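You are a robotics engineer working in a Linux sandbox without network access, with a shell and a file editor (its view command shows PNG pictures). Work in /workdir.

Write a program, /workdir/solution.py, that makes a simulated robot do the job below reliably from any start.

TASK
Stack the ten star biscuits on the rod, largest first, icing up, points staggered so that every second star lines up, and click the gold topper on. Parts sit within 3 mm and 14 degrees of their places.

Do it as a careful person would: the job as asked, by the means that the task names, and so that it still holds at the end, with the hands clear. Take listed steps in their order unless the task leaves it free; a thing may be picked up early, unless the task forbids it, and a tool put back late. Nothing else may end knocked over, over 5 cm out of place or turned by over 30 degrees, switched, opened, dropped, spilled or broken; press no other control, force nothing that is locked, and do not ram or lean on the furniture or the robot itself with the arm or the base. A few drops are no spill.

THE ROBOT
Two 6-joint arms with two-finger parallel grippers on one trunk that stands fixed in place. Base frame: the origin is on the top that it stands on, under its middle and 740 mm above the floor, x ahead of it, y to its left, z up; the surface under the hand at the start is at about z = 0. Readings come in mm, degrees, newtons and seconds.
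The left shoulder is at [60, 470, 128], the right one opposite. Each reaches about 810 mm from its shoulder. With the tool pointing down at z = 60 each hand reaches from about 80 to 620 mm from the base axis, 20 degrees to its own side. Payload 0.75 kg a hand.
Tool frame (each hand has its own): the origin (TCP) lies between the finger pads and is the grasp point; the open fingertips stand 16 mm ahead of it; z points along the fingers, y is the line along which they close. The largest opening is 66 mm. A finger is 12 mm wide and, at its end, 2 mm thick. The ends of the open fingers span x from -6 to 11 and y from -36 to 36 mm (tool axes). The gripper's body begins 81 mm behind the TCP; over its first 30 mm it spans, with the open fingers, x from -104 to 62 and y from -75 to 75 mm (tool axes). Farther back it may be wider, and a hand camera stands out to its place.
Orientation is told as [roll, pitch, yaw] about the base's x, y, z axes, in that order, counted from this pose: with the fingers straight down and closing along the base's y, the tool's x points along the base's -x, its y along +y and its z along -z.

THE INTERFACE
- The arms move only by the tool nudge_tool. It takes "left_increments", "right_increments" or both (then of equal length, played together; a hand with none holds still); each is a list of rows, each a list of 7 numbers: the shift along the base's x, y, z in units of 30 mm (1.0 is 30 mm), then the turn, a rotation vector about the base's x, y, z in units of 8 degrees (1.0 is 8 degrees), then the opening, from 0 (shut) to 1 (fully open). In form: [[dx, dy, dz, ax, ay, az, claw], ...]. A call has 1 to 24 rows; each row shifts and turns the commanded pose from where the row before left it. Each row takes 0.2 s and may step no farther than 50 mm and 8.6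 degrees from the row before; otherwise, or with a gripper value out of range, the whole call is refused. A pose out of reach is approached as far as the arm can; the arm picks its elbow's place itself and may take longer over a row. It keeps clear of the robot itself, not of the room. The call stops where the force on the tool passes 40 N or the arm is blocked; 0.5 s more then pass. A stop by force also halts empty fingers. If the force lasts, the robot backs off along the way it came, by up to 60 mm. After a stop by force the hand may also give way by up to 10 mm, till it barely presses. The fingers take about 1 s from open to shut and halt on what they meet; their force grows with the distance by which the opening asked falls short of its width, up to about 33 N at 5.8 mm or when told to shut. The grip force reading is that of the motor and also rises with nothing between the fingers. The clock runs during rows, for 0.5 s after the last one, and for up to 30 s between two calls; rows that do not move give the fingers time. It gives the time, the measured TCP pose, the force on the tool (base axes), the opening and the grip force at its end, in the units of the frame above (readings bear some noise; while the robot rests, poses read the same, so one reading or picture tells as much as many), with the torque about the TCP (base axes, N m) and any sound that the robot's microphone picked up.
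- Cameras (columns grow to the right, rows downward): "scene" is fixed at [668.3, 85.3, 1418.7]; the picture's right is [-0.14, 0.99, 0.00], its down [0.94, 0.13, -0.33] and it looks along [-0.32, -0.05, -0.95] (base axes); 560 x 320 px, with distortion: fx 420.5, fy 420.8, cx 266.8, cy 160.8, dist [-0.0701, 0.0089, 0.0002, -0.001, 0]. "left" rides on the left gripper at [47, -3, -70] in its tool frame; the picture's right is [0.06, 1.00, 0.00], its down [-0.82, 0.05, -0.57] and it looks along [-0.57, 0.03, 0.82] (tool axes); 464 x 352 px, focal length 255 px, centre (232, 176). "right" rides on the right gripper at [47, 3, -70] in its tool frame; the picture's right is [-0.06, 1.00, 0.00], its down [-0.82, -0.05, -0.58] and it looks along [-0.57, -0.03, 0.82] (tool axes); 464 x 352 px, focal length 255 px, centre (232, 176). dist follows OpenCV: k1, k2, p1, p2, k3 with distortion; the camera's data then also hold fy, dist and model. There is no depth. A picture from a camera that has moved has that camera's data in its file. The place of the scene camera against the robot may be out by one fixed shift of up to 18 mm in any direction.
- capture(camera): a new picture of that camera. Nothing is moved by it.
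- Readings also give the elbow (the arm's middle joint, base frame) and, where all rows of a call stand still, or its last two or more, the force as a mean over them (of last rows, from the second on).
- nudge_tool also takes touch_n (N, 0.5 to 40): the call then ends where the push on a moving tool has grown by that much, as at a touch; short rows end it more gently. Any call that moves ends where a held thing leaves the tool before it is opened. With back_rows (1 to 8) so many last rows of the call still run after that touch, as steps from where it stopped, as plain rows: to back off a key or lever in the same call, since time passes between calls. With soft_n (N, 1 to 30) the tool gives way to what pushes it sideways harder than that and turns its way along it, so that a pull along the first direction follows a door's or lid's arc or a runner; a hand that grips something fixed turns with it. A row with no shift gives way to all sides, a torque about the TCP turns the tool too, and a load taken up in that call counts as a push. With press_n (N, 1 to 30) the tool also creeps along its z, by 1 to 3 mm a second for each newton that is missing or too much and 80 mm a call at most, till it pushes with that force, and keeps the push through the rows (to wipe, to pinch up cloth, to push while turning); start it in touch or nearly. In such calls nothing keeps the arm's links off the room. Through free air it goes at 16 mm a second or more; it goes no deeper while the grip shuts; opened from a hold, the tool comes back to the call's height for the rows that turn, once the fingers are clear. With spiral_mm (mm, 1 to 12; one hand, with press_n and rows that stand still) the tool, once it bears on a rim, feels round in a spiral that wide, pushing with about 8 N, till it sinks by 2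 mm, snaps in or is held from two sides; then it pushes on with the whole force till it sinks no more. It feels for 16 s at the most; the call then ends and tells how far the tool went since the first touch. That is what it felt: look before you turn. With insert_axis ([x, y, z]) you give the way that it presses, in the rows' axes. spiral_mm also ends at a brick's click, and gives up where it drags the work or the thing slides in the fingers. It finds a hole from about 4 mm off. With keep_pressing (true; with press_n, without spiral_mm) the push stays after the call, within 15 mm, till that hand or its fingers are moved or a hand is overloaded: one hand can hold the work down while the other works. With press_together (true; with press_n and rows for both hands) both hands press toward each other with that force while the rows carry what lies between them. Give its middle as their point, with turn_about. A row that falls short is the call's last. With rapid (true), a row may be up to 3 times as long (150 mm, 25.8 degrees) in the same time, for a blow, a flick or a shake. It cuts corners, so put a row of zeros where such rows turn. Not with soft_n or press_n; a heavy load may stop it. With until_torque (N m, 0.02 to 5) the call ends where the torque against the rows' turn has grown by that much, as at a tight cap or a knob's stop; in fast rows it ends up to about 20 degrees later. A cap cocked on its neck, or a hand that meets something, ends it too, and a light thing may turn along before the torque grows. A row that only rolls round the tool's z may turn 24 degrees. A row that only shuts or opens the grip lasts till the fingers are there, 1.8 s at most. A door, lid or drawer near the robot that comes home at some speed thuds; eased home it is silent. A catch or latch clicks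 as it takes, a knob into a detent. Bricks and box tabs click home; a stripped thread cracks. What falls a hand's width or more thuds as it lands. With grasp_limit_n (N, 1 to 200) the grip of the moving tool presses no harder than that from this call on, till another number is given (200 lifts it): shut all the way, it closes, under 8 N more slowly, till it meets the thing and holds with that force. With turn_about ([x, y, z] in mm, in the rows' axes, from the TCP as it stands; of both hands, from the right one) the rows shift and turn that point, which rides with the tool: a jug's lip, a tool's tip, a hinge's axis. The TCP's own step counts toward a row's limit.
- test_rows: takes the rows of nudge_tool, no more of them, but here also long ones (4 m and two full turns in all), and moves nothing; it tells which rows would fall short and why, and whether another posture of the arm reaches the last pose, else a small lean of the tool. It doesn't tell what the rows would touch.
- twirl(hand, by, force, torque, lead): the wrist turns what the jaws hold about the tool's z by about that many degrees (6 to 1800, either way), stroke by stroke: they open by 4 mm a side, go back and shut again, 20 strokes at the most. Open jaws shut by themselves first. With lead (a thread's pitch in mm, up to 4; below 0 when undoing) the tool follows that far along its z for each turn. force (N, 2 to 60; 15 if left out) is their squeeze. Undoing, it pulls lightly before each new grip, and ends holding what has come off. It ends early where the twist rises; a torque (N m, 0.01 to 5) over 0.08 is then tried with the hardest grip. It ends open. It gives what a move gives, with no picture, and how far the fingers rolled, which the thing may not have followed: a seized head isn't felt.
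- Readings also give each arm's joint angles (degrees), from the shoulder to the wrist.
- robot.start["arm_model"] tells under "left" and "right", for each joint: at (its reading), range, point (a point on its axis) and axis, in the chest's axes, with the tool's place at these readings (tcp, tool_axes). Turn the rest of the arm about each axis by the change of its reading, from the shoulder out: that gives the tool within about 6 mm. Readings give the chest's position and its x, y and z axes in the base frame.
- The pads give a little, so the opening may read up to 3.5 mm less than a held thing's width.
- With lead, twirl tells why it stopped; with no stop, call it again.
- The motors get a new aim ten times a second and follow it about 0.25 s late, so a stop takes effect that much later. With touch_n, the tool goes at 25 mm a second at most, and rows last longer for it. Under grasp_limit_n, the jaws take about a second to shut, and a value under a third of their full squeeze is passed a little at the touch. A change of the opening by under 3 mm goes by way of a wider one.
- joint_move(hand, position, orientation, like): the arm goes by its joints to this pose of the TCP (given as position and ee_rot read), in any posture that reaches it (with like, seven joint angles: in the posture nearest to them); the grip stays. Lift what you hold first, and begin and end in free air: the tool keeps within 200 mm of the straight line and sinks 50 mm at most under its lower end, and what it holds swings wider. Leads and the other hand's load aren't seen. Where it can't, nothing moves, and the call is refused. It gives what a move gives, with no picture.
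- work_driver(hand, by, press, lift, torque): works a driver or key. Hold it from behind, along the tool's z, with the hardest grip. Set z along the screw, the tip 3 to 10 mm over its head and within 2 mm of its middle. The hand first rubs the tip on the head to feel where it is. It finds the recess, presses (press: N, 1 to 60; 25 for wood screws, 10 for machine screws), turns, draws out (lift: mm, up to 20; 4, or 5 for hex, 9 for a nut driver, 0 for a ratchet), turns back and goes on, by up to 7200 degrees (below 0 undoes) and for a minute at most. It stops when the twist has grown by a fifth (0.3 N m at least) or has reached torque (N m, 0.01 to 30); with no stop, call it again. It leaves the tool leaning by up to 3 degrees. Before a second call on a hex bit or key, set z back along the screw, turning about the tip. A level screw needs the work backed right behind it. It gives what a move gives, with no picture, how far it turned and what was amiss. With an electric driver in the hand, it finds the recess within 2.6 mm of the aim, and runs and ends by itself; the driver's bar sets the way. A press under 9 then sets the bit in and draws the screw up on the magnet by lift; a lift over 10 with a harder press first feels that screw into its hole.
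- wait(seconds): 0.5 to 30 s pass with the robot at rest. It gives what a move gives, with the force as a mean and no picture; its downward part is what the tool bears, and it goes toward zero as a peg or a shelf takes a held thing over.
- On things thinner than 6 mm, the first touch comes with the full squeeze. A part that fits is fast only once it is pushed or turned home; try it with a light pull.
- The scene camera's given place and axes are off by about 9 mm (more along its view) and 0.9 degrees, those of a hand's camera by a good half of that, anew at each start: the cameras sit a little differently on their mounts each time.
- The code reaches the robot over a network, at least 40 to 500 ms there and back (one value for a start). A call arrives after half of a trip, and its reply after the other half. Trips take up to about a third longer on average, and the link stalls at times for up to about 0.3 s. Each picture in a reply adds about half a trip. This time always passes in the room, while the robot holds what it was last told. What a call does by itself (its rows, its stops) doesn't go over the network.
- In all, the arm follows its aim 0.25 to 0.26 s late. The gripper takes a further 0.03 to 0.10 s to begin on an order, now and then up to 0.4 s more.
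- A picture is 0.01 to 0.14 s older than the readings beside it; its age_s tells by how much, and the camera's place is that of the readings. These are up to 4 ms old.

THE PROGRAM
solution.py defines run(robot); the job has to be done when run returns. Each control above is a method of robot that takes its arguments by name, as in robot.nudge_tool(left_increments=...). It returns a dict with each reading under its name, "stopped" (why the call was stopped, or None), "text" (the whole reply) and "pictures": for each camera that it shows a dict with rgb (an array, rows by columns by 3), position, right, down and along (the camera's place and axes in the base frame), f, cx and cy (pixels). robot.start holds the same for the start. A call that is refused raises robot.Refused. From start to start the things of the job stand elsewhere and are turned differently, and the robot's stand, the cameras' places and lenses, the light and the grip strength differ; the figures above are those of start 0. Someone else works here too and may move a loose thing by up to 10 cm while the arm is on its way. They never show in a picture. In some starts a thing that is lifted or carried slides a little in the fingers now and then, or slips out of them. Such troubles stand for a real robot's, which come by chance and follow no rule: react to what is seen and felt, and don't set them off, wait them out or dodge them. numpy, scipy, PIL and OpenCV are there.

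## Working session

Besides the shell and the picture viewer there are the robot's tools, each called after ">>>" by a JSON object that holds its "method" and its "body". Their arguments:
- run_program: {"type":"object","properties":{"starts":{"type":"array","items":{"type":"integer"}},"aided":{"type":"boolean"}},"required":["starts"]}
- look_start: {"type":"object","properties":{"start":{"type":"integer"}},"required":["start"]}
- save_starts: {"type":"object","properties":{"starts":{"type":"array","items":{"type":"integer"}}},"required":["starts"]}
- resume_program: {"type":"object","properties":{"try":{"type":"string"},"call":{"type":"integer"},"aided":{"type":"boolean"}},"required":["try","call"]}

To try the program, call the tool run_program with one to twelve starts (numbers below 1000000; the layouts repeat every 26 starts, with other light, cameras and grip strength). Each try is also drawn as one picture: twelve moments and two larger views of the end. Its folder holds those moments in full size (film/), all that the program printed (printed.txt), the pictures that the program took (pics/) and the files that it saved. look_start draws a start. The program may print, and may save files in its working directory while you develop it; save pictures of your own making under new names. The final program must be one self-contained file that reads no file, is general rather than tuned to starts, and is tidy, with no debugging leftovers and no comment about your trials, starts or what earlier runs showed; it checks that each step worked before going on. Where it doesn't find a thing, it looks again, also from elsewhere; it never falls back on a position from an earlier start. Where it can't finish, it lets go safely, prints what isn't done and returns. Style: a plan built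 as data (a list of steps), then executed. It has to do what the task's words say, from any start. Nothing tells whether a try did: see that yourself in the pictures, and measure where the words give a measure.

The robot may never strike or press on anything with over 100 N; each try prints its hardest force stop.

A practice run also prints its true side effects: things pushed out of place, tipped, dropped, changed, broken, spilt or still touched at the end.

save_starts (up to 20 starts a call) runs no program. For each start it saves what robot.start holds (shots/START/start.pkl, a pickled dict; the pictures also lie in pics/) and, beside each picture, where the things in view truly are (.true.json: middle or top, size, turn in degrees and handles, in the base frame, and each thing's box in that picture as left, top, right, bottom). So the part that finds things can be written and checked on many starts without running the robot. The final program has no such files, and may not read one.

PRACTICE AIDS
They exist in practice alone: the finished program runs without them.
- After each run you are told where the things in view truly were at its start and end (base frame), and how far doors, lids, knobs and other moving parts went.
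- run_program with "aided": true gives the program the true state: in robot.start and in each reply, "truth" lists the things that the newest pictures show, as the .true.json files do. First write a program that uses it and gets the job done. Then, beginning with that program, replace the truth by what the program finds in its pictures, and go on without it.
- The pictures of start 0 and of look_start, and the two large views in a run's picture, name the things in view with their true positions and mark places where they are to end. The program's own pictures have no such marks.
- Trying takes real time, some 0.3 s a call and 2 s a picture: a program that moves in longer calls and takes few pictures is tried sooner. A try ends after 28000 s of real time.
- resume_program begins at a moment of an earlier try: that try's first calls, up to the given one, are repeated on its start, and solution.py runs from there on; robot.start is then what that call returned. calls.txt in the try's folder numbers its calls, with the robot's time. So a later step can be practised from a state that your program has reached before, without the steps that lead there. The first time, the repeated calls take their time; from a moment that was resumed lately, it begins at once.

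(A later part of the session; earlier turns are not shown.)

```bash
cd /workdir && cat src/e_parts.py src/f_room.py
```

```text
# ---------------------------------------------------------------- finding the parts

BLUR = 0.1    # pixels by which an outline is found too far in


def ring(radius, height, count=16):
    angles = np.arange(count) * 2 * np.pi / count
    return np.c_[radius * np.cos(angles), radius * np.sin(angles), np.full(count, float(height))]


def topper_pieces(tip=18.3, notch=9.6, middle=27.5, thick=9.8, radius=9.0):
    """The topper as convex pieces; its frame sits under the socket, with x along the plate."""
    pieces = [np.vstack([ring(radius, 0), ring(radius, 12), ring(thick / 2, 16)])]
    for angle in range(90, 450, 72):
        kite = [(0, 0), (notch, angle - 36), (tip, angle), (notch, angle + 36)]
        pieces.append(np.array([[reach * direction(turn)[0], side, middle + reach * direction(turn)[1]]
                                for reach, turn in kite for side in (-thick / 2, thick / 2)]))
    return pieces


class Star:
    """Biscuit number k, counted from the largest: its shape, its grasp and its looks."""

    period = 72              # its symmetry
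    pivot = (0, 0, THICK)    # the point round which a fit turns it
    catch = 1.5              # how far off its hole still takes the rod

    def __init__(self, k):
        self.k, self.name, self.notch = k, f"star {k + 1}", ICING_NOTCH[k]
        self.seat = BASE_TOP + THICK * k
        self.span = 2 * NOTCH_RADIUS[k] * np.sin(0.4 * np.pi) + 5.3    # between the two notches that are gripped
        self.tight = self.span > OPENING - 3    # the fingers go in with their corners first and wedge
        self.lean = 27 if self.tight else 30 if k < 5 else 20    # of the hand that holds it best
        self.leans = (self.lean,) if self.tight else (-12, 0, 12, 18, 24, 30, 36, 42)
        self.opening = min(OPENING, self.span + 13)
        kite = [(0, 0), (NOTCH_RADIUS[k], -36), (TIP_RADIUS[k], -2), (TIP_RADIUS[k], 2), (NOTCH_RADIUS[k], 36)]
        self.pieces = [np.array([reach * direction(angle + turn) + [0, 0, height]
                                 for reach, turn in kite for height in (0, THICK)]) for angle in range(0, 360, 72)]
        self.corners = np.vstack(self.pieces)
        self.balls = np.c_[np.vstack([ring(radius, THICK / 2, 5) for radius in np.arange(TIP_RADIUS[k] - 5, 0, -9)]),
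                           np.full(5 * len(np.arange(TIP_RADIUS[k] - 5, 0, -9)), 7.0)]

    def fingers_at(self, behind, height, lean):
        """The tool's pose in the star's frame, by where the fingertips' back corners lie to two notches."""
        turn = hand_turn(0, lean)
        return pose([-NOTCH_RADIUS[self.k] * np.cos(0.4 * np.pi) - behind, 0, height] - turn @ TIP_BACK, turn)

    def grasp(self, lean, height=1.8):
        if self.tight:
            return self.fingers_at(8.3, 5.0, lean)
        length, _, rise = hand_turn(0, lean) @ (TIP_FRONT - TIP_BACK)
        return self.fingers_at(length - min(2.4, (self.opening - self.span) / 3), height - min(0, rise), lean)

    def gate(self, lean):
        """The pose at which the fingertips just enter the notches."""
        return self.fingers_at(2.8, THICK - 1, 38) if self.tight else self.grasp(lean, THICK - 1)

    def exits(self):
        """Further poses that letting go needs."""
        return [self.fingers_at(6.0, 6.5, 48)] if self.tight else []

    def slips(self, held, _):
        """Where to seek the star in the hand: guesses, their spread, how many to try and the share that will do."""
        yield [held @ pose(shift) for shift in grid((3, 0, 3), 1.5)], [3, 1.5, 3, 2, 6, 2], 1, 0.8
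        yield [held @ about(self.pivot, [0, pitch, 0], shift + [0, 0, 4]) for pitch in range(-30, 31, 6)
               for shift in grid((8, 0, 14), 2)], [4, 2, 4, 4, 9, 3], 4, 0.7

    @staticmethod
    def outlines(view):
        return view.icing()

    def errors(self, view, pixels, frame):
        """Pixel distances from the icing's outline, with the star at a frame relative to the camera."""
        camera = np.linalg.inv(frame)
        probes = np.vstack([pixels, pixels + [0.02, 0], pixels + [0, 0.02]])
        top, foot = (view.cast(probes, height, camera)[0] for height in (THICK, THICK - ICING_THICK))
        error, across, down = np.minimum(icing_error(top, self.notch), icing_error(foot, self.notch)).reshape(3, -1)
        errors = 0.02 * error / (np.hypot(across - error, down - error) + 1e-9)
        return errors + BLUR, on_straight_edges(top[:len(pixels)], self.notch)

    def expected(self, view, frame):
        """Pixels at which the outline should show."""
        root = self.notch * direction(36)
        flank = root + np.outer(np.linspace(0.1, 1.0, 6) * self.notch, direction(-np.degrees(FLANK)))
        points = np.vstack([flank * [1, side, 0] @ spin([0, 0, turn]).T + [0, 0, THICK]
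                            for side in (-1, 1) for turn in range(0, 360, 72)])
        return view.project(carry(frame, points), np.eye(4))


class Topper:
    """The gold topper: its shape, its grasp and its looks."""

    name, period, catch = "the topper", 180, 1.1
    seat, pivot = BASE_TOP + THICK * STARS, (0, 0, 23)
    span, opening, tight = 9.8, 40.0, False
    lean, leans = 8, (-12, 0, 8, 16, 24, 36)
    pieces = topper_pieces()
    corners = np.vstack(pieces)
    balls = np.array([[0, 0, 8, 11], [0, 0, 28, 19]])

    @staticmethod
    def grasp(lean):
        """The tool's pose in the topper's frame: the fingertips on the plate's faces, over the socket."""
        turn = hand_turn(0, lean)
        return pose([0, 0, 23] - turn @ (TIP_FRONT + TIP_BACK) / 2, turn)

    def gate(self, lean):
        return shifted(self.grasp(lean), [0, 0, 20])

    @staticmethod
    def exits():
        return []

    def slips(self, held, from_aside):
        """As for a star.  How the topper has swung in the fingers only shows from aside."""
        guesses = [held @ about(self.pivot, [0, pitch, 0], shift) for shift in grid((4.5, 0, 9), 1.5)
                   for pitch in (range(-18, 19, 6) if from_aside else [0])]
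        yield guesses, [3, 0.1, 3, 0.2, 8, 0.2] if from_aside else [3, 3, 3, 0.3, 0.3, 0.3], 2, 0.5

    @staticmethod
    def outlines(view):
        return view.gold()

    def errors(self, view, pixels, frame):
        distances = [outside(pixels, view.project(carry(frame, piece), np.eye(4))) for piece in self.pieces]
        return np.min(distances, 0) + BLUR, np.ones(len(pixels), bool)

    def expected(self, view, frame):
        hulls = [hull_of(view.project(carry(frame, piece), np.eye(4))) for piece in self.pieces]
        pixels = np.vstack([hull + (np.roll(hull, -1, 0) - hull) * share for hull in hulls for share in (0.2, 0.5, 0.8)])
        return pixels[self.errors(view, pixels, frame)[0] > BLUR - 0.01]


def locate(shape, views, guesses, spread, tries=1):
    """Fits a part's pose to pictures, from the best guesses; `spread` tells how far it may differ, in its own axes.

    Returns the pose and the share of the outline in sight that bears it out.
    """
    inverses = [np.linalg.inv(view.camera) for view in views]
    outlines = [np.vstack([[-999, -999]] + [outline for outline, _ in shape.outlines(view)]) for view in views]
    trees = [cKDTree(outline) for outline in outlines]

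    def misses(frame):
        gaps = [np.zeros(0)]
        for view, inverse, tree in zip(views, inverses, trees):
            pixels = shape.expected(view, inverse @ frame)
            gaps.append(tree.query(pixels[view.shows(pixels)])[0])
        gaps = np.concatenate(gaps)
        return np.r_[gaps, np.full(max(0, 18 - len(gaps)), 99)]

    def refine(guess):
        def placed(values):
            return guess @ about(shape.pivot, values[3:], values[:3])

        def errors(values, chosen):
            frame = placed(values)
            return [shape.errors(view, pixels, inverse @ frame) for view, inverse, pixels in zip(views, inverses, chosen)]

        near = [outline[outside(outline, view.project(carry(guess, shape.corners))) < 10]
                for view, outline in zip(views, outlines)]
        values = np.zeros(6)
        for reach in (12, 5, 2, 1):
            chosen = [outline[(np.abs(error) < reach) & (sure | (reach > 2))]
                      for outline, (error, sure) in zip(near, errors(values, near))]
            chosen = [pixels[::1 + len(pixels) // 300] for pixels in chosen]
            values = solve(lambda v: (np.concatenate([error for error, _ in errors(v, chosen)]) / (0.4 * reach), v / spread),
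                           values, (1.0,), 4)
        return placed(values), (misses(placed(values)) < 1.2).mean()

    best = sorted(guesses, key=lambda frame: np.minimum(misses(frame), 10).mean())[:tries]
    return max(map(refine, best), key=lambda fit: fit[1])


def find_topper(views):
    """The pose of the upright topper, or None."""
    spots = [view.cast(area.mean(0)[None], 24.0)[0][0] for view in views for _, area in view.gold()]
    spots = np.array([spot for spot in spots if in_reach(spot)]).reshape(-1, 3)
    near = np.linalg.norm(spots[:, None] - spots, axis=2) < 20
    for index in np.argsort(-near.sum(1))[:4]:
        x, y, _ = np.median(spots[near[index]], axis=0)
        seeing = [view for view in views if view.shows(view.project([[x, y, 0], [x, y, 46]])).all()]
        seeing = sorted(seeing, key=lambda view: np.linalg.norm(view.camera[:3, 3] - [x, y, 0]))[:3]
        guesses = [flat_pose(x + dx, y + dy, 0, yaw) for yaw in range(0, 180, 15)
                   for dx in (-3, 0, 3) for dy in (-3, 0, 3)]
        frame, share = locate(Topper(), seeing, guesses, [5, 5, 1, 0.3, 0.3, 20])
        if share > 0.6:
            return frame
    return None


def in_reach(point):
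    return -130 < point[0] < 740 and abs(point[1]) < 620


def find_rod(views):
    """The tip of the rod, where pictures show a thin, upright strip of wood over the bare stand, or None."""
    spots = grid((270, 330, 0), 3) + [290, 0, 0]
    votes = np.zeros(len(spots))
    for view in views:
        camera = view.camera
        warmth = np.where(view.hidden, np.nan, view.warmth)
        aside = np.cross(spots - camera[:3, 3], [0, 0, 1])
        aside *= 10 / np.linalg.norm(aside, axis=1)[:, None]
        for height in np.linspace(BASE_TOP + 10, ROD_TOP - 10, 6):
            left, middle, right = (sample(warmth, view.project(spots + side * aside + [0, 0, height], camera))
                                   for side in (-1, 0, 1))
            votes += np.nan_to_num(np.clip(middle - np.maximum(left, right), -0.05, 0.12) * (middle > 0.12))
    tip = spots[votes.argmax()] + [0, 0, ROD_TOP]
    seeing = [view for view in views if view.shows(view.project([tip, tip - [0, 0, 60]])).all()]
    if len(seeing) < 2:
        return None
    tip, shares = fit_rod(seeing, tip, 90)
    return tip if (shares > 0.6).sum() >= 2 else None


def fit_rod(views, near, length):
    """Fits the rod's tip to the outline of its upper length; returns it and each picture's share that bears it out."""
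    cameras = [view.camera for view in views]
    arc = np.radians(np.linspace(-50, 50, 9))[:, None]
    depths = np.outer(np.geomspace(2.5, length, 14), [0, 0, 1])

    def outline(tip, camera):
        away = direction(bearing(tip - camera[:3, 3]))
        aside = np.cross([0, 0, 1], away)
        rim = np.cos(arc) * away + np.sin(arc) * aside
        points = np.vstack([ROD_RADIUS * aside - depths, -ROD_RADIUS * aside - depths, 3.6 * rim - [0, 0, 0.7]])
        upward = np.tile([0, 0, 1], (len(depths), 1))
        return tip + points, np.vstack([-upward, upward, np.cross([0, 0, 1], rim)])

    def outlines(values):
        """The values are x, y, the blur's shift of the edges and the tip's height as each picture has it."""
        return [outline(np.r_[values[:2], height], camera) for height, camera in zip(values[3:], cameras)]

    def errors(values):
        return np.array([edges.errors(points, camera)
                         for edges, (points, _), camera in zip(found, outlines(values), cameras)]) - values[2]

    prior, spread = np.r_[near[:2], 0, [ROD_TOP] * len(views)], np.r_[8, 8, 0.3, [1.5] * len(views)]
    shifts = grid((12, 12, 3), 1)
    rises = np.hstack([view.contrast(np.where(view.hidden, np.nan, -view.warmth), *model, shifts, 2, camera)
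                       for view, model, camera in zip(views, outlines(prior), cameras)])
    x, y, z = shifts[(np.clip(rises / 0.06, -0.3, 1).mean(1) - 0.0007 * (shifts ** 2).sum(1)).argmax()]
    values = prior + np.r_[x, y, 0, [z] * len(views)]
    for reach in (4, 2):
        found = [view.edges(-view.warmth, *model, reach, camera)
                 for view, model, camera in zip(views, outlines(values), cameras)]
        shown = np.array([view.shows(edges.pixels) for view, edges in zip(views, found)])
        used = shown & (np.array([edges.strength for edges in found]) > 0.015)
        values = solve(lambda v: (errors(v)[used] / 0.4, (v - prior) / spread), values, (reach, 1.5))
    good = used & (np.abs(errors(values)) < 1.3)
    return np.r_[values[:2], values[3:].mean()], good.sum(1) / np.maximum(shown.sum(1), 15)


def fit_stub(views, star):
    """Fits the rod's tip, where it sticks out of the last star, to its rim against the icing."""
    near, arc = star[:3, 3] + [0, 0, ROD_TOP - BASE_TOP - THICK * (STARS - 1)], np.linspace(-80, 80, 17)
    rims = [np.array([direction(bearing(near - view.camera[:3, 3]) + turn) for turn in arc]) for view in views]
    shift = np.zeros(3)
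    for reach in (3, 1.5):
        found = []
        for view, rim in zip(views, rims):
            points = near + 3.6 * rim - [0, 0, 0.7]
            edges = view.edges(view.vivid, points + shift, np.cross([0, 0, 1], rim), reach, view.camera)
            behind = carry(np.linalg.inv(star), view.cast(edges.pixels, star[2, 3] + THICK)[0])
            found.append((edges, points, (edges.strength > 5) & (np.hypot(*behind.T[:2]) > ICING_HOLE + 0.8)))
        shift[:2] = solve(lambda v: (np.concatenate([edges.errors(points + [*v, 0])[used] / 0.4
                                                     for edges, points, used in found]), v / 0.7), shift[:2], (reach, 1.5))
    return near + shift


# ---------------------------------------------------------------- keeping clear

def slab(outline, half_width):
    return np.array([[x, side * half_width, z] for x, z in outline for side in (-1, 1)], float)


def hand_pieces(width):
    """The hand as convex pieces in the tool's frame, the fingers first."""
    finger = np.array([[x, width / 2 + y, z] for xs, ys, z in (
        ((-1.3, 8.7), (0, 1.5), 17.2), ((-18, 19), (4, 23), -30), ((-36, 31), (4, 28), -82)) for x in xs for y in ys])
    return [finger, finger * [1, -1, 1],
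            slab([(-40, -82), (31, -82), (-40, -114), (31, -114)], 75),
            slab([(30, -90), (50, -68), (63, -78), (55, -96), (30, -112)], 14),
            slab([(-98, -88), (-61, -105), (-122, -135), (-85, -153), (-30, -125), (-30, -150)], 33),
            slab([(-34, -112), (34, -112), (-34, -228), (34, -228)], 34)]


def column(x, y, heights, radius):
    return np.array([[x, y, height, radius] for height in heights], float)


def arm_balls(arm):
    """An arm and its hand as balls."""
    hand = np.array([(0, side * (arm.width / 2 + 10), z, 22) for side in (-1, 1) for z in (0, -30, -60)]
                    + [(-5, y, -98, 42) for y in (-50, 0, 50)] + [(-92, 0, -120, 48), (48, 0, -88, 28), (0, 0, -150, 48)])
    joints = arm.chain.pivots(arm.angles)[1]
    links = np.vstack([np.linspace(joints[4], joints[2], 8), np.linspace(joints[2], joints[1], 8)])
    return np.r_[np.c_[carry(arm.tool(), hand[:, :3]), hand[:, 3]], np.c_[links, np.full(len(links), 45.0)]]


class Room:
    """Knows where things are, and moves the arms round them."""

    def __init__(self, arms):
        self.arms = arms
        self.loose = {}     # the pose of each part on the table
        self.stack = {}     # the pose of each part on the rod
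        self.tip = None     # of the rod

    def obstacles(self, but=()):
        """Everything as balls (x, y, z, radius)."""
        balls = [column(0, 0, range(110, 600, 15), 20), column(0, 0, (5, 25), 52), column(0, 0, (55, 80), 38)]
        balls += [column(*arm.chain.shoulder[:2], (0,), 108) for arm in self.arms]
        if self.tip is not None:
            rim = ring(BASE_RADIUS - 11, 10, 40) + self.tip * [1, 1, 0]
            balls += [np.c_[rim, np.full(len(rim), 12.0)],
                      column(*self.tip[:2], np.arange(ROD_TOP - 3, 15, -6), ROD_RADIUS + 0.5)]
        balls += [np.c_[carry(frame, part.balls[:, :3]), part.balls[:, 3]]
                  for part, frame in [*self.loose.items(), *self.stack.items()] if part not in but]
        return np.vstack(balls)

    def clearance(self, arm, postures, pieces, but=(), both=False):
        """The least gap, at each posture, from the pieces of a hand or its forearm to things, or to both things and arm."""
        postures = np.array(postures)
        balls = np.vstack([self.obstacles(but)] + [arm_balls(arm.mate)] * both)
        tools = arm.tool(postures)
        local = np.linalg.inv(tools) @ np.c_[balls[:, :3], np.ones(len(balls))].T
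        gaps = []
        for corners in pieces:
            planes = np.unique(ConvexHull(corners).equations.round(6), axis=0)
            gaps.append(((planes @ local).max(1) - balls[:, 3]).min(-1))
        joints = arm.chain.pivots(postures)[1]
        for share in np.linspace(0, 0.8, 9):
            spots = joints[:, 4] + share * (joints[:, 2] - joints[:, 4])
            gaps.append((np.linalg.norm(spots[:, None] - balls[:, :3], axis=2) - balls[:, 3]).min(-1) - 36)
        return np.min(gaps, axis=0)

    def go(self, arm, posture):
        """Takes an arm to a posture, straight if that is clear and else over the top."""
        pieces = hand_pieces(max(arm.width, arm.claw * OPENING))
        if arm.part:
            pieces.append(carry(arm.held, arm.part.corners))

        def gaps(postures):
            tools = arm.tool(np.array(postures))
            lowest = (np.vstack(pieces) @ tools[:, 2, :3].T).min(0) + tools[:, 2, 3]
            return np.minimum(self.clearance(arm, postures, pieces, both=True), lowest)

        def above(angles, height, back=0, aside=0):
            frame = arm.tool(angles)
            inward = -direction(bearing(frame[:3, 3] - arm.chain.shoulder))
            lift = np.cross(inward, [0, 0, aside]) + [0, 0, max(0, height - frame[2, 3])]
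            options = (arm.posture(shifted(frame, lift + way * inward)) for way in range(back, back + 200, 25))
            return next((option for option in options if option is not None), angles)

        ends = gaps([arm.angles, posture])
        best = (-np.inf, None)
        for aside, back, height in product((0, 60, -60), (0, 70, 140), (0, 100, 160, 215, 250, 290)):
            corners = [arm.angles, above(arm.angles, min(height, 100) if aside else height),
                       above(arm.angles, height, back, aside), above(posture, height, back, aside),
                       above(posture, height), posture]
            path = np.vstack([np.linspace(a, b, 2 + int(np.abs(b - a).max() / 1.5)) for a, b in zip(corners, corners[1:])])
            tools = arm.tool(path)[:, :3, 3]
            wanted = np.minimum.reduce([np.full(len(path), 30.0)] + [
                gap - 1 + 0.15 * np.linalg.norm(tools - end, axis=1) for gap, end in zip(ends, tools[[0, -1]])])
            spare = gaps(path)
            if (spare - wanted).min() > best[0]:
                best = ((spare - wanted).min(), corners, spare.min())
            if best[0] > 0:
                break
        if best[0] < 0 and best[2] < min(3, *ends):
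            raise Trouble(f"the {arm.side} arm has no clear way")
        corners = best[1]
        arm.travel(*[later for earlier, later in zip(corners, corners[1:]) if np.abs(later - earlier).max() > 0.3]
                   or [posture])
```

```bash
cd /workdir && cat src/g_job.py
```

```text
# ---------------------------------------------------------------- the job

# Azimuth, radius and height of the tool from its shoulder, then its swivel, lean and side tilt.
SURVEY = [(-5, 200, 280, 20, -15, 0), (-5, 190, 290, -35, -15, -15), (25, 410, 300, 35, -15, 15),
          (35, 430, 240, -35, 20, 0), (40, 440, 300, -35, -10, -15), (45, 560, 220, 0, 25, 0),
          (40, 450, 230, 35, 20, 0), (80, 280, 230, 20, -25, -15), (85, 260, 250, -35, -20, 15),
          (85, 200, 310, -20, 20, 0), (80, 230, 290, -35, -20, -15), (35, 200, 310, 35, -20, 15)]
PARKED = (0, 260, 250, 0, 0, 0)
MIDDLE = np.array([250.0, 0.0, 0.0])    # of the table, as far as both arms reach it
SQUEEZE = 200.0
SHORT = 0.4       # a hole takes the rod best when it comes down this much short of it
BINDING = 10.0    # the tilt at which a star binds on the rod
TRIES = 10


def polar_posture(arm, azimuth, radius, height, swivel, lean, tilt):
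    sense = arm.chain.sense
    position = arm.chain.shoulder * [1, 1, 0] + radius * direction(sense * azimuth) + [0, 0, height]
    return arm.chain.inverse(pose(position, hand_turn(sense * (azimuth + swivel), lean) @ spin([sense * tilt, 0, 0])))


def turned(frame, angle):
    return frame @ flat_pose(0, 0, 0, angle)


def raised(frame, height):
    return shifted(frame, [0, 0, height])


def yaw_of(frame):
    return bearing(frame[:3, 0])


def levelled(frame):
    return flat_pose(*frame[:3, 3], yaw_of(frame))


def around(frame, reach=4):
    """Guesses on a small grid round a pose."""
    return [shifted(frame, shift) for shift in grid((reach, reach, 0), 4)]


def strain(postures):
    """How awkward postures are: a stretched elbow, a straight or twisted wrist."""
    postures = np.array(postures)
    return ((np.maximum(0, 50 - postures[:, 2].min()) / 12) ** 2 + (np.maximum(0, 35 - postures[:, 4].min()) / 12) ** 2
            + (np.abs(postures[:, 5]).max() / 60) ** 2)


def search_spot(catch, misses):
    """The spot round the rod's measured place that is likeliest to take a hole after so many misses."""
    spots = grid((4.5, 4.5, 0), 0.25)
    odds = (1 + ((spots[:, 0] + 0.05) / 2.4) ** 2 + (spots[:, 1] / 1.6) ** 2) ** -3
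    hits = np.exp(-(np.linalg.norm(spots[:, None, :2] - spots[:, :2], axis=2) / catch) ** 4)
    for _ in range(misses):
        odds *= 1 - 0.92 * hits[(hits @ odds).argmax()]
    return spots[(hits @ odds).argmax()]


class Job:
    def __init__(self, robot):
        self.robot = robot
        self.arms = [Arm(robot, side) for side in ("left", "right")]
        self.arms[0].mate, self.arms[1].mate = reversed(self.arms)
        self.room = Room(self.arms)
        self.stars = [Star(k) for k in range(STARS)]
        self.topper = Topper()
        self.last_seen = {}        # where each part was before it went missing
        self.misses = Counter()    # how often each part has missed the rod's tip
        self.witness = None        # the arm that watches the rod's tip from aside

    # -------- looking

    def park(self, arm):
        posture = polar_posture(arm, *PARKED)
        if np.abs(arm.angles - posture).max() > 5:
            self.room.go(arm, posture)

    def make_way(self, arm):
        self.witness = None
        self.park(arm.mate)

    def sweep(self, arm):
        views = []
        for place in SURVEY:
            arm.travel(polar_posture(arm, *place))
            views.append(arm.look())
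        self.park(arm)
        return views

    def survey(self):
        """Looks over the table, calibrates both arms on the stars and maps all things."""
        for arm in self.arms:
            self.park(arm)
        sweeps = [self.sweep(arm) for arm in self.arms]
        fingers = [find_fingers(arm, views) for arm, views in zip(self.arms, sweeps)]
        seen = [[star for view in views for star in flat_stars(view)] for views in sweeps]
        for arm, errors, sightings in zip(self.arms, fingers, seen):
            for reach in (55, 30):
                adjust([arm], [errors], group(sightings, reach))
        adjust(self.arms, fingers, group(sum(seen, []), 60))
        known = self.identify(sum(seen, []))
        adjust(self.arms, fingers, list(known.values()), [DISTANT_NOTCH[star.k] for star in known])
        views = sum(sweeps, [])
        for star, sightings in known.items():
            self.room.loose[star] = max(sightings, key=lambda s: s.share - s.misfit).frame
        self.room.tip = find_rod(views)
        topper = find_topper(views)
        if topper is not None:
            self.room.loose[self.topper] = topper
        if self.room.tip is None:
            self.find_stand()

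    def star_of(self, size):
        """The star whose icing has notches of this radius, or None."""
        gaps = np.abs(DISTANT_NOTCH - size)
        return self.stars[gaps.argmin()] if gaps.min() < 0.9 else None

    def identify(self, sightings):
        """The sightings of each star, told by its size."""
        known = {}
        for members in sorted(group(sightings, 20), key=len, reverse=True):
            star, place = self.star_of(np.median([sighting.place[3] for sighting in members])), members[0].place
            if star and star not in known and in_reach(place) and all(
                    np.linalg.norm(place[:2] - other[0].place[:2]) > 30 for other in known.values()):
                known[star] = members
        return known

    def outlooks(self, point):
        """Pictures from all over the table, beginning with those that show a point best."""
        def aside(option):
            arm, posture = option
            spot = carry(np.linalg.inv(arm.tool(posture) @ arm.mount()), point)
            return np.linalg.norm(spot - spot[2] * np.array([0, -0.2, 1])) + 0.5 * abs(spot[2])

        for change in ([0, 0, 0, 0, 0, 0], [8, 0, 0, -10, 0, 0]):
            options = [(arm, polar_posture(arm, *np.add(place, change)))
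                       for arm in self.arms for place in SURVEY if not arm.part]
            for arm, posture in sorted([option for option in options if option[1] is not None], key=aside):
                self.make_way(arm)
                self.room.go(arm, posture)
                yield arm.look()

    def on_stack(self, view, part):
        """The pose of a part if a picture shows it at its place on the rod, else None."""
        guesses = [flat_pose(*self.room.tip[:2], part.seat, yaw) for yaw in range(0, part.period, 6)]
        frame, share = locate(part, [view], guesses, [3, 3, 3, 2, 2, 8])
        return frame if share > 0.5 and np.linalg.norm(frame[:3, 3] - guesses[0][:3, 3]) < 6 else None

    def find_stand(self):
        """Looks for the stand anew, by its bare rod or its top star, and carries over the stack's place."""
        top = max((star for star in self.stars if star in self.room.stack), key=lambda star: star.k, default=None)
        views = []
        for view in self.outlooks(MIDDLE if self.room.tip is None else self.room.tip * [1, 1, 0.5]):
            views.append(view)
            if top is None:
                tip = find_rod(views)
                if tip is not None:
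                    self.room.tip = tip
                    return
                continue
            for sighting in flat_stars(view, top.seat + THICK):
                if self.star_of(sighting.place[3]) is top:
                    move = raised(sighting.frame, top.seat) @ np.linalg.inv(levelled(self.room.stack[top]))
                    self.room.stack = {part: move @ frame for part, frame in self.room.stack.items()}
                    self.room.tip = np.r_[sighting.place[:2], ROD_TOP]
                    return
        raise Trouble("the stand is nowhere to be seen")

    def find(self, part):
        """Looks for a part that has gone missing, and notes all stars that show on the way."""
        for arm in self.arms if part.tight else ():
            arm.part, arm.held = part, np.linalg.inv(part.grasp(part.lean))
            if self.holds(arm):
                return
            arm.part = None
        views = []
        for view in self.outlooks(self.last_seen.get(part, self.room.tip * [1, 1, 0])):
            views.append(view)
            for sighting in flat_stars(view):
                star = self.star_of(sighting.place[3])
                if star and star not in self.room.stack and in_reach(sighting.place):
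                    self.room.loose[star] = sighting.frame
            if part is self.topper:
                frame, places = find_topper(views), self.room.loose
            else:
                frame, places = self.on_stack(view, part), self.room.stack
            if frame is not None:
                places[part] = frame
            if part in self.room.loose or part in self.room.stack:
                return
        raise Trouble(f"{part.name} is nowhere to be seen")

    # -------- planning

    def at_rod(self, frame):
        return np.linalg.norm(frame[:2, 3] - self.room.tip[:2]) < 10

    def ways(self, arm, part, frames, tools):
        """Those of a part's frames, the best first and with their cost, at which the hand can take all poses."""
        pieces = hand_pieces(part.opening)
        found = []
        for frame in frames:
            postures = [arm.posture(frame @ tool) for tool in tools]
            if all(posture is not None for posture in postures):
                gap = self.room.clearance(arm, postures, pieces, [part, *(self.room.stack if self.at_rod(frame) else ())]).min()
                if gap > 0.5:
                    found.append((strain(postures) + (np.maximum(0, 12 - gap) / 4) ** 2, frame))
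        return sorted(found, key=lambda way: way[0])

    def right_yaw(self, star):
        """A star's turn on the rod that staggers it against those below."""
        turns = [np.exp(5j * np.radians(yaw_of(self.room.stack[below]) + 36 * (star.k - below.k)))
                 for below in self.stars[:star.k]]
        return np.angle(sum(turns), deg=True) / 5

    def ways_on(self, arm, part, grasp, later=None):
        """The ways in which an arm can bring a part down the rod, perhaps with another grasp later on."""
        free = part is self.topper or part.k == 0
        yaws = range(0, 360, 15) if free else self.right_yaw(part) + np.arange(0, 360, 72)
        seats = [flat_pose(*self.room.tip[:2], part.seat, yaw) for yaw in yaws]
        heights = np.linspace(0, ROD_TOP + 25 - part.seat, 4)
        tools = [raised(grasp if later is None else later, height) for height in heights[:2]]
        return self.ways(arm, part, seats, tools + [raised(grasp, height) for height in heights[2:]] + part.exits())

    def free(self, arm, goal):
        """Whether a hand that holds a part at the rod can take a pose."""
        posture = arm.posture(goal)
        return posture is not None and self.room.clearance(
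            arm, [posture], hand_pieces(arm.part.opening), self.room.stack)[0] > 0

    def choose(self, part, place):
        """The cost, arm, frame of the part and lean with which the part is best taken to the rod."""
        frames = [turned(place, angle) for angle in range(0, 360, part.period)]
        options = []
        for lean, arm in product(sorted(part.leans, key=lambda lean: abs(lean - part.lean)), self.arms):
            grasp, oddness = part.grasp(lean), ((lean - part.lean) / 8) ** 2
            if any(option[0] < oddness for option in options):
                break
            tools = [raised(tool, height) for tool in (grasp, part.gate(lean)) for height in (0, 45)]
            picks = self.ways(arm, part, frames, tools)
            if picks:
                puts = self.ways_on(arm, part, grasp)
                stretch = max(0, np.linalg.norm(place[:2, 3] - arm.chain.shoulder[:2]) - 400) / 50 * part.tight
                cost = picks[0][0] + (puts[0][0] if puts else 1000) + oddness + stretch ** 2
                options.append((cost, arm, picks[0][1], lean))
        return min(options, key=lambda option: option[0], default=(np.inf, None, None, None))

    # -------- picking

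    def sight(self, arm, part, frame):
        """The pose of a part that lies level, from a new picture."""
        found, share = locate(part, [arm.look()], around(frame), [6, 6, 1.0, 0.4, 0.4, 10])
        if share < 0.45:
            self.lose(part, frame)
            raise Trouble(f"{part.name} is not where it was")
        self.note(part, levelled(found))
        return levelled(found)

    def note(self, part, frame):
        (self.room.stack if part in self.room.stack else self.room.loose)[part] = frame

    def lose(self, part, frame):
        self.last_seen[part] = frame[:3, 3] * [1, 1, 0]
        self.room.loose.pop(part, None)
        self.room.stack.pop(part, None)

    def feel(self, arm, view=None):
        """Measures how the hand holds its part; returns the part's pose."""
        view, frame, share = view or (self.witness or arm).look(), None, 0.25
        if view.arm is not arm:
            view.hide([finger[:8] for finger in hand_pieces(arm.width)[:2]], arm.tool(), 1)
        for guesses, spread, tries, enough in arm.part.slips(arm.held, view.arm is not arm):
            other, better = locate(arm.part, [view], [arm.tool() @ guess for guess in guesses], spread, tries)
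            if better > share + 0.1:
                frame, share = other, better
            if share > enough:
                break
        if frame is None:
            raise Trouble(f"{arm.part.name} is not in the hand as it was")
        arm.held = np.linalg.inv(arm.tool()) @ frame
        return frame

    def watch(self, arm, star, frame):
        """A star's pose while the fingers are at it, and the height of their front corners in it."""
        view = arm.look()
        frame, share = locate(star, [view], around(frame, 8), [3, 3, 3, 5, 5, 5])
        if share < 0.4:
            raise Trouble(f"{star.name} is not between the fingers")
        self.note(star, levelled(frame))
        return levelled(frame), carry(np.linalg.inv(frame) @ view.tool, TIP_FRONT)[2]

    def enter(self, arm, star, frame, lean):
        """Brings the fingertips down into two notches of a star, anew where they land on it."""
        gate, drift = star.gate(lean), np.zeros(3)
        for _ in range(10):
            arm.poise(frame @ gate, TIP_BACK, 13)
            frame = self.sight(arm, star, frame)
            arm.plunge(frame @ gate, TIP_BACK, -4.5)
            if star.k < 2:
                frame = self.sight(arm, star, frame)
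            arm.centre(shifted(frame @ gate, -drift), TIP_BACK, max(0.5, (star.opening - star.span) / 7))
            if any(arm.plunge(frame @ gate, TIP_BACK, 3.0) > 1.5 for _ in range(2)):
                return frame
            drift += arm.miss(frame @ gate, TIP_BACK)[:3] * [-0.4, -0.4, 0]
        raise Trouble(f"the fingers keep landing on {star.name}")

    def wedge(self, arm, star, frame, lean):
        """Draws the fingertips back over a tight star until their front corners drop into its notches too."""
        try:
            arm.glide(frame @ star.fingers_at(9, 8, lean), 1.5)
< truncated lines 314-386 >
...ame = arm.part, levelled(arm.tool() @ arm.held)
        arm.grip(part.opening)
        if part.tight and not self.unwedge(arm, part, frame):
            raise Trouble(f"{part.name} sticks in the open fingers")
        arm.part, places[part] = None, frame
        self.back_off(arm)

    def resting_place(self, arm):
        """A free pose on the table for the held part, near by, from which it can be taken up well."""
        part, grasp, balls = arm.part, np.linalg.inv(arm.held), self.room.obstacles()
        radius = np.linalg.norm(part.corners[:, :2], axis=1).max()
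        spots = [spot for spot in grid((200, 360, 0), 40)[:, :2] + [300, 0]
                 if (np.linalg.norm(balls[:, :2] - spot, axis=1) - balls[:, 3]).min() > radius + 15]
        options = []
        for spot in sorted(spots, key=lambda spot: np.linalg.norm(spot - arm.tool()[:2, 3])):
            frames = [flat_pose(*spot, 0, yaw) for yaw in range(0, 360, 30)]
            for cost, frame in self.ways(arm, part, frames, [grasp, raised(grasp, 45)] + part.exits())[:1]:
                options.append((cost + self.choose(part, frame)[0], frame))
            if any(cost < 5 + len(options) for cost, _ in options) or len(options) > 30:
                break
        if not options:
            raise Trouble(f"there is no place to put {part.name} down")
        return min(options, key=lambda option: option[0])[1]

    def set_down(self, arm):
        """Puts the held part on a free place of the table."""
        self.make_way(arm)
        frame, grasp = self.resting_place(arm), np.linalg.inv(arm.held)
        self.room.go(arm, arm.posture(raised(frame @ grasp, 45)))
        self.feel(arm)
        goal = frame @ np.linalg.inv(arm.held)
        arm.poise(goal, arm.held[:3, 3], 8)
        arm.plunge(goal, arm.held[:3, 3], 1.0)
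        self.let_go(arm, self.room.loose)

    # -------- stacking

    def on_rod(self, arm, yaw, height):
        """The tool's pose that holds its part level on the rod's axis."""
        return flat_pose(*self.room.tip[:2], height, yaw) @ pose([-SHORT, 0, 0]) @ np.linalg.inv(arm.held)

    def viewpoint(self, arm, yaw, side):
        """A posture to one side of the rod from which its tip shows past the part in the hand."""
        lens, home = arm.mount(), self.on_rod(arm, yaw, ROD_TOP)
        sights = grid((0.81, 0.31, 0), 0.04) + [0, -0.33, 1]
        margins = np.minimum(0.9 - np.abs(sights[:, 0]), 0.68 + sights[:, 1])
        fingers = [finger[:8] for finger in hand_pieces(arm.width)[:2]]
        for piece in fingers + [carry(arm.held, piece) for piece in arm.part.pieces]:
            corners = carry(np.linalg.inv(lens), piece)
            margins = np.minimum(margins, outside(sights[:, :2], corners[:, :2] / corners[:, 2:]))
        sights, margins, depths = sights[margins > 0.06], margins[margins > 0.06], np.arange(100, 240, 15)
        tips = carry(lens, (depths[:, None, None] * sights).reshape(-1, 3))
        risks = 8 * np.maximum(0, 16 - np.outer(depths, margins - 0.02)).ravel()
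        body, options = hand_pieces(arm.width) + [carry(arm.held, arm.part.corners)], []
        for pitch, swivel in product((0, 10, 20, 30), (0, -15, 15, -30, 30)):
            turn = spin([0, 0, yaw + swivel]) @ spin([0, -pitch, 0]) @ spin([0, 0, -yaw]) @ home[:3, :3]
            places = self.room.tip - tips @ turn.T
            aside = side * (places + turn @ lens[:3, 3] - self.room.tip) @ direction(yaw + 90)
            costs = np.linalg.norm(places - home[:3, 3], axis=1) + 4 * pitch + 3 * abs(swivel) + risks
            fit = (aside > 42) & (places[:, 2] + (body[-1] @ turn[2]).min() > ROD_TOP + 21)
            options += [(cost, place, turn) for cost, place in zip(costs[fit], places[fit])]
        for _, place, turn in sorted(options, key=lambda option: option[0]):
            posture = arm.posture(pose(place, turn))
            if posture is not None and self.room.clearance(arm, [posture], body)[0] > 15:
                return posture
        raise Trouble(f"the {arm.side} camera gets no view of the rod")

    def look_past(self, arm):
        """A picture of what shows past the part in the hand."""
        view = arm.look()
        view.hide(arm.part.pieces, self.feel(arm, view))
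        return view

    def aim(self, arm, yaw):
        """Looks at the rod's tip from both sides."""
        views = []
        for side in (-1, 1):
            self.room.go(arm, self.viewpoint(arm, yaw, side))
            views.append(self.look_past(arm))
        tip, shares = fit_rod(views, self.room.tip, min(70, ROD_TOP - arm.part.seat - 4))
        if shares.min() < 0.4 or shares.mean() < 0.6:
            self.find_stand()
            raise Trouble("the rod is not where it was")
        self.room.tip = tip

    def line_up(self, arm):
        """From just over the rod, corrects how far to one side it stands."""
        view = self.look_past(arm)
        tip, (share,) = fit_rod([view], self.room.tip, min(110, ROD_TOP - arm.part.seat - 4))
        aside = direction(bearing(tip - view.camera[:3, 3]) + 90)
        shift = (tip - self.room.tip) @ aside
        if share > 0.45 and abs(shift) < 2.5:
            self.room.tip = self.room.tip + 0.8 * shift * aside

    def probe(self, arm, goal):
        """Lowers the part onto the rod's tip by small steps; False as soon as it tips up or stops."""
        hole, before = arm.held[:3, 3], arm.held
        for depth, within in ((-5.5, 0.7), (-1.0, 0.45)):
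            arm.plunge(goal, hole, depth)
            arm.centre(goal, hole, within)
        for depth in (2.5, 4.5, 6.5, 8.5, 10.5):
            arm.plunge(goal, hole, depth)
            reached = self.room.tip[2] - self.feel(arm)[2, 3]
            slip = difference(arm.held, before)
            if reached > 5:
                return True
            if np.linalg.norm(slip[3:]) > 2.5 or np.linalg.norm(slip[:2]) > 2 or reached < depth - 3.5:
                break
            if reached < 2:
                arm.centre(goal, hole, 0.7, 3)
        return False

    def post_witness(self, arm, yaw):
        """Has the other hand's camera watch the rod's tip from aside, and ties what it sees to that tip."""
        arm.glide(self.on_rod(arm, yaw, ROD_TOP + 25))
        other, options = arm.mate, []
        other.claw, lens = 1.0, other.mount()
        for heading, lean, distance in product(range(0, 360, 10), (25, 35), range(200, 330, 20)):
            turn, askew = hand_turn(heading, lean), abs(wrap(heading - yaw - 90, 180))
            camera = self.room.tip - distance * turn @ lens[:3, :3] @ [0, -0.27, 0.96]
            if askew < 50:
                options.append((askew + distance / 2 - lean, pose(camera - turn @ lens[:3, 3], turn)))
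        for _, goal in sorted(options, key=lambda option: option[0]):
            posture = other.posture(goal)
            if posture is None or self.room.clearance(other, [posture], hand_pieces(OPENING), both=True)[0] < 25:
                continue
            self.room.go(other, posture)
            view = other.look()
            view.hide(arm.part.pieces, arm.tool() @ arm.held)
            tip, (share,) = fit_rod([view], self.room.tip, ROD_TOP - arm.part.seat - 4)
            if share > 0.5:
                other.calibration[9:12] += self.room.tip - tip
                self.witness = other
                return
            break
        raise Trouble(f"the {other.side} camera gets no view of the rod")

    def thread(self, arm, yaw):
        """Feels the part's hole onto the rod's tip, always at the likeliest spot not yet tried."""
        for _ in range(6):
            offset = spin([0, 0, yaw]) @ search_spot(arm.part.catch, self.misses[arm.part])

            def goal():
                return shifted(self.on_rod(arm, yaw, self.room.tip[2]), offset)

            if not self.free(arm, raised(goal(), 15)):
                break
            arm.poise(goal(), arm.held[:3, 3], 15)
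            if self.witness:
                self.feel(arm)
            else:
                self.line_up(arm)
            if self.probe(arm, goal()):
                return
            self.misses[arm.part] += 1
            arm.glide(raised(arm.tool(), 12))
        raise Trouble(f"{arm.part.name} does not go onto the rod")

    def straighten(self, arm, yaw, extra):
        """Turns a threaded star back in the fingers: the hand leans while the rod holds the star."""
        pitch = arm.part.lean - 2 - lean_of(arm.held)
        goal = self.on_rod(arm, yaw, (arm.tool() @ arm.held)[2, 3]) @ about(PINCH, [0, -pitch - BINDING - extra, 0])
        if pitch < 0 or not self.free(arm, goal):
            raise Trouble(f"{arm.part.name} has shifted in the fingers")
        arm.glide(goal)

    def lower(self, arm, yaw):
        """Guides a threaded star down the rod, step by step, until it rests on the stack.

        The hand keeps a little ahead: the hole's near side slides on the rod, its far side would tip and lock.
        """
        star, lead, extra = arm.part, 1.3, 0.0
        frame, seat = arm.tool() @ arm.held, star.seat + self.room.tip[2] - ROD_TOP
        for _ in range(24):
            way = frame[2, 3] - seat - 4
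            if way < 5:
                break
            drop = 0 if tilt_of(frame) > 6 else way / np.ceil(way / (24 if star.tight else 36))
            before = arm.held
            goal = shifted(self.on_rod(arm, yaw, frame[2, 3] - drop), lead * direction(yaw))
            if drop == 0 or self.free(arm, raised(goal, -4)):
                arm.glide(goal, 5)
            else:
                self.straighten(arm, yaw, extra)
                extra += 2.5
            frame = self.feel(arm)
            if lean_of(arm.held) < lean_of(before) - 1:
                lead = min(lead + 0.9, 4)
        if way > 5 or arm.plunge(self.on_rod(arm, yaw, seat), arm.held[:3, 3], 0.0) < -5:
            raise Trouble(f"{star.name} sticks on the rod")

    def press(self, arm, yaw):
        """Keeps the threaded topper upright and pushes it down, step by step, until it goes no farther."""
        for push in (2, 4, 6, 8, 10, 10):
            frame = self.feel(arm)
            if push > 6 and self.home(arm, frame):
                return
            if tilt_of(frame) > 2.5:
                arm.glide(levelled(frame) @ np.linalg.inv(arm.held))
            arm.plunge(self.on_rod(arm, yaw, self.room.tip[2]), arm.held[:3, 3], SOCKET + push * arm.give())
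        raise Trouble("the topper does not click")

    def fetch(self, part):
        """Brings a part onto the rod's tip; returns the arm that holds it and the part's turn."""
        arm = next((arm for arm in self.arms if arm.part), None) or self.pick(part)
        grasp = np.linalg.inv(arm.held)
        ways = self.ways_on(arm, part, grasp) or part.tight and self.ways_on(arm, part, grasp, part.grasp(part.lean))
        if not ways:
            self.set_down(arm)
            raise Trouble(f"{part.name} has to be gripped anew")
        yaw = yaw_of(ways[0][1])
        self.make_way(arm)
        self.aim(arm, yaw)
        if part is self.topper:
            self.post_witness(arm, yaw)
        self.thread(arm, yaw)
        return arm, yaw

    def missing(self, part):
        return part not in {*self.room.loose, *self.room.stack, *(arm.part for arm in self.arms)}

    def stack(self, k):
        """Puts a star on the rod and checks that it lies there as it should."""
        star = self.stars[k]
        if self.missing(star):
            self.find(star)
        if star not in self.room.stack or not self.sits(star):
            arm, yaw = self.fetch(star)
            self.lower(arm, yaw)
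            self.let_go(arm, self.room.stack)
            frame = self.on_stack(arm.look(), star)
            if frame is None:
                self.lose(star, self.room.stack[star])
                raise Trouble(f"{star.name} does not show on the stack")
            self.room.stack[star] = frame
        if not self.sits(star):
            raise Trouble(f"{star.name} is not staggered")

    def sits(self, star):
        return star.k == 0 or abs(wrap(yaw_of(self.room.stack[star]) - self.right_yaw(star), 72)) < 7

    def crown(self):
        """Presses the topper onto the rod until it clicks, and checks that it stays there."""
        if self.missing(self.topper):
            self.find(self.topper)
        arm, yaw = self.fetch(self.topper)
        arm.sounds = ""
        self.press(arm, yaw)
        self.let_go(arm, self.room.stack)
        frame, share = locate(self.topper, [self.witness.look()], [self.room.stack[self.topper]], [3, 0.1, 3, 0.2, 8, 3])
        if share < 0.4 or not self.home(arm, frame):
            raise Trouble("the topper has come loose")

    def home(self, arm, frame):
        """Whether the topper is down on the rod, and was not heard to pop off since it clicked."""
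        popped = arm.sounds.rfind("pop") > max(arm.sounds.rfind("snap"), arm.sounds.rfind("click"))
        return self.room.tip[2] - frame[2, 3] > SOCKET - 1.2 and not popped

    def withdraw(self):
        """Puts down what a hand still holds and takes both hands clear."""
        for arm in self.arms:
            if arm.part:
                self.set_down(arm)
            self.park(arm)

    # -------- getting over troubles

    def holds(self, arm):
        """Whether the part is still between the fingers."""
        arm.grip(0)
        if arm.width < arm.part.span * 0.7 - 4:
            return False
        try:
            self.feel(arm)
        except Trouble:
            return False
        return True

    def recover(self):
        """Takes stock of the hands and brings them into free air."""
        for arm in self.arms:
            if arm.part and self.holds(arm):
                self.lift(arm)
                continue
            if arm.part:
                self.lose(arm.part, arm.tool() @ arm.held)
                arm.grip(arm.part.opening)
                arm.part = None
            if arm.tool()[2, 3] < ROD_TOP + 45:
                self.back_off(arm)

    def attempt(self, step, *arguments):
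        """Does a step of the plan, anew after each trouble; returns the last trouble, or None when it is done."""
        trouble = None
        for _ in range(TRIES):
            try:
                if trouble or step == "withdraw":
                    self.recover()
                return getattr(self, step)(*arguments)
            except Exception as error:
                trouble = error
        return trouble


PLAN = [("finding the parts", "survey"),
        *[(f"stacking star {k + 1}", "stack", k) for k in range(STARS)],
        ("clicking the topper on", "crown"),
        ("taking the hands clear", "withdraw")]


def run(robot):
    job = Job(robot)
    for index, (_, *step) in enumerate(PLAN):
        trouble = job.attempt(*step)
        if trouble:
            job.attempt("withdraw")
            print(f"Stopped: {trouble}. Not done: {', '.join(name for name, *_ in PLAN[index:])}.")
            return
```

```bash
cd /workdir && sed -n 308,392p src/g_job.py
```

```text
        raise Trouble(f"the fingers keep landing on {star.name}")

    def wedge(self, arm, star, frame, lean):
        """Draws the fingertips back over a tight star until their front corners drop into its notches too."""
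        try:
            arm.glide(frame @ star.fingers_at(9, 8, lean), 1.5)
            for extra in range(7):
                frame, height = self.watch(arm, star, frame)
                if height < THICK - 1.3:
                    return frame
                press = max(2.5 + 0.8 * extra, (7 + 3.5 * extra) * arm.give())
                for behind in (9, 13 + extra):
                    arm.glide(frame @ star.fingers_at(behind, 7.5 - press, lean), 1.5)
            raise Trouble(f"the fingers do not go into the notches of {star.name}")
        except Trouble:
            self.unwedge(arm, star, frame)
            raise

    def pick(self, part):
        """Takes a part from the table, or off the rod, and returns the arm that holds it."""
        place = {**self.room.loose, **self.room.stack}[part]
        _, arm, frame, lean = self.choose(part, place)
        if arm is None:
            self.lose(part, place)
            raise Trouble(f"no arm reaches {part.name}")
        self.make_way(arm)
        arm.claw = 1.0
        self.room.go(arm, arm.posture(raised(frame @ part.gate(lean), 45)))
        frame = self.sight(arm, part, frame)
        arm.claw = part.opening / OPENING
        if part is self.topper:
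            arm.glide(frame @ part.gate(lean))
            frame = self.sight(arm, part, frame)
        else:
            frame = self.enter(arm, part, frame, lean)
        if part.tight:
            frame = self.wedge(arm, part, frame, lean)
        else:
            arm.glide(raised(frame @ part.grasp(lean), 1.5), 2.5)
            arm.plunge(frame @ part.grasp(lean), TIP_BACK, 0)
        arm.grip(0, grasp_limit_n=SQUEEZE)
        arm.part, arm.held = part, np.linalg.inv(arm.tool()) @ frame
        self.lose(part, frame)
        self.lift(arm)
        return arm

    def lift(self, arm):
        """Raises a held part straight up until it is clear of the table, or of the rod if it is on it."""
        frame = arm.tool() @ arm.held
        height = ROD_TOP + 22 if self.at_rod(frame) else 45
        for _ in range(4):
            if frame[2, 3] > height - 7:
                return
            arm.glide(raised(arm.tool(), height - frame[2, 3]), 6)
            frame = self.feel(arm)
        raise Trouble(f"{arm.part.name} does not come up")

    # -------- letting go

    def unwedge(self, arm, star, frame):
        """Leans the open hand back until its fingers come out of a tight star; returns whether they did."""
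        for lean, roll in ((48, 0), (53, 0), (57, 0), (53, 9), (53, -9), (58, 13), (58, -13)):
            rolled = frame @ about([0, -np.sign(roll) * OPENING / 2, 6], [roll, 0, 0])
            arm.glide(rolled @ star.fingers_at(6.0, 5.8, lean), 1.5)
            arm.glide(rolled @ star.fingers_at(2.5, 9, lean), 1.5)
            arm.glide(rolled @ star.fingers_at(3.0, 19, lean), 3)
            guesses = [shifted(frame, shift + [0, 0, 5]) for shift in grid((4, 4, 10), 2)]
            found, share = locate(star, [arm.look()], guesses, [3, 3, 3, 3, 3, 5])
            if share > 0.5 and found[2, 3] < frame[2, 3] + 4:
                return True
        return False

    def back_off(self, arm):
        arm.glide(raised(arm.tool(), 16), 4)
        arm.glide(arm.tool() @ pose([0, 0, -45]))

    def let_go(self, arm, places):
        """Opens the fingers, notes where the part is left and draws the hand clear."""
        part, frame = arm.part, levelled(arm.tool() @ arm.held)
        arm.grip(part.opening)
        if part.tight and not self.unwedge(arm, part, frame):
            raise Trouble(f"{part.name} sticks in the open fingers")
        arm.part, places[part] = None, frame
        self.back_off(arm)
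```

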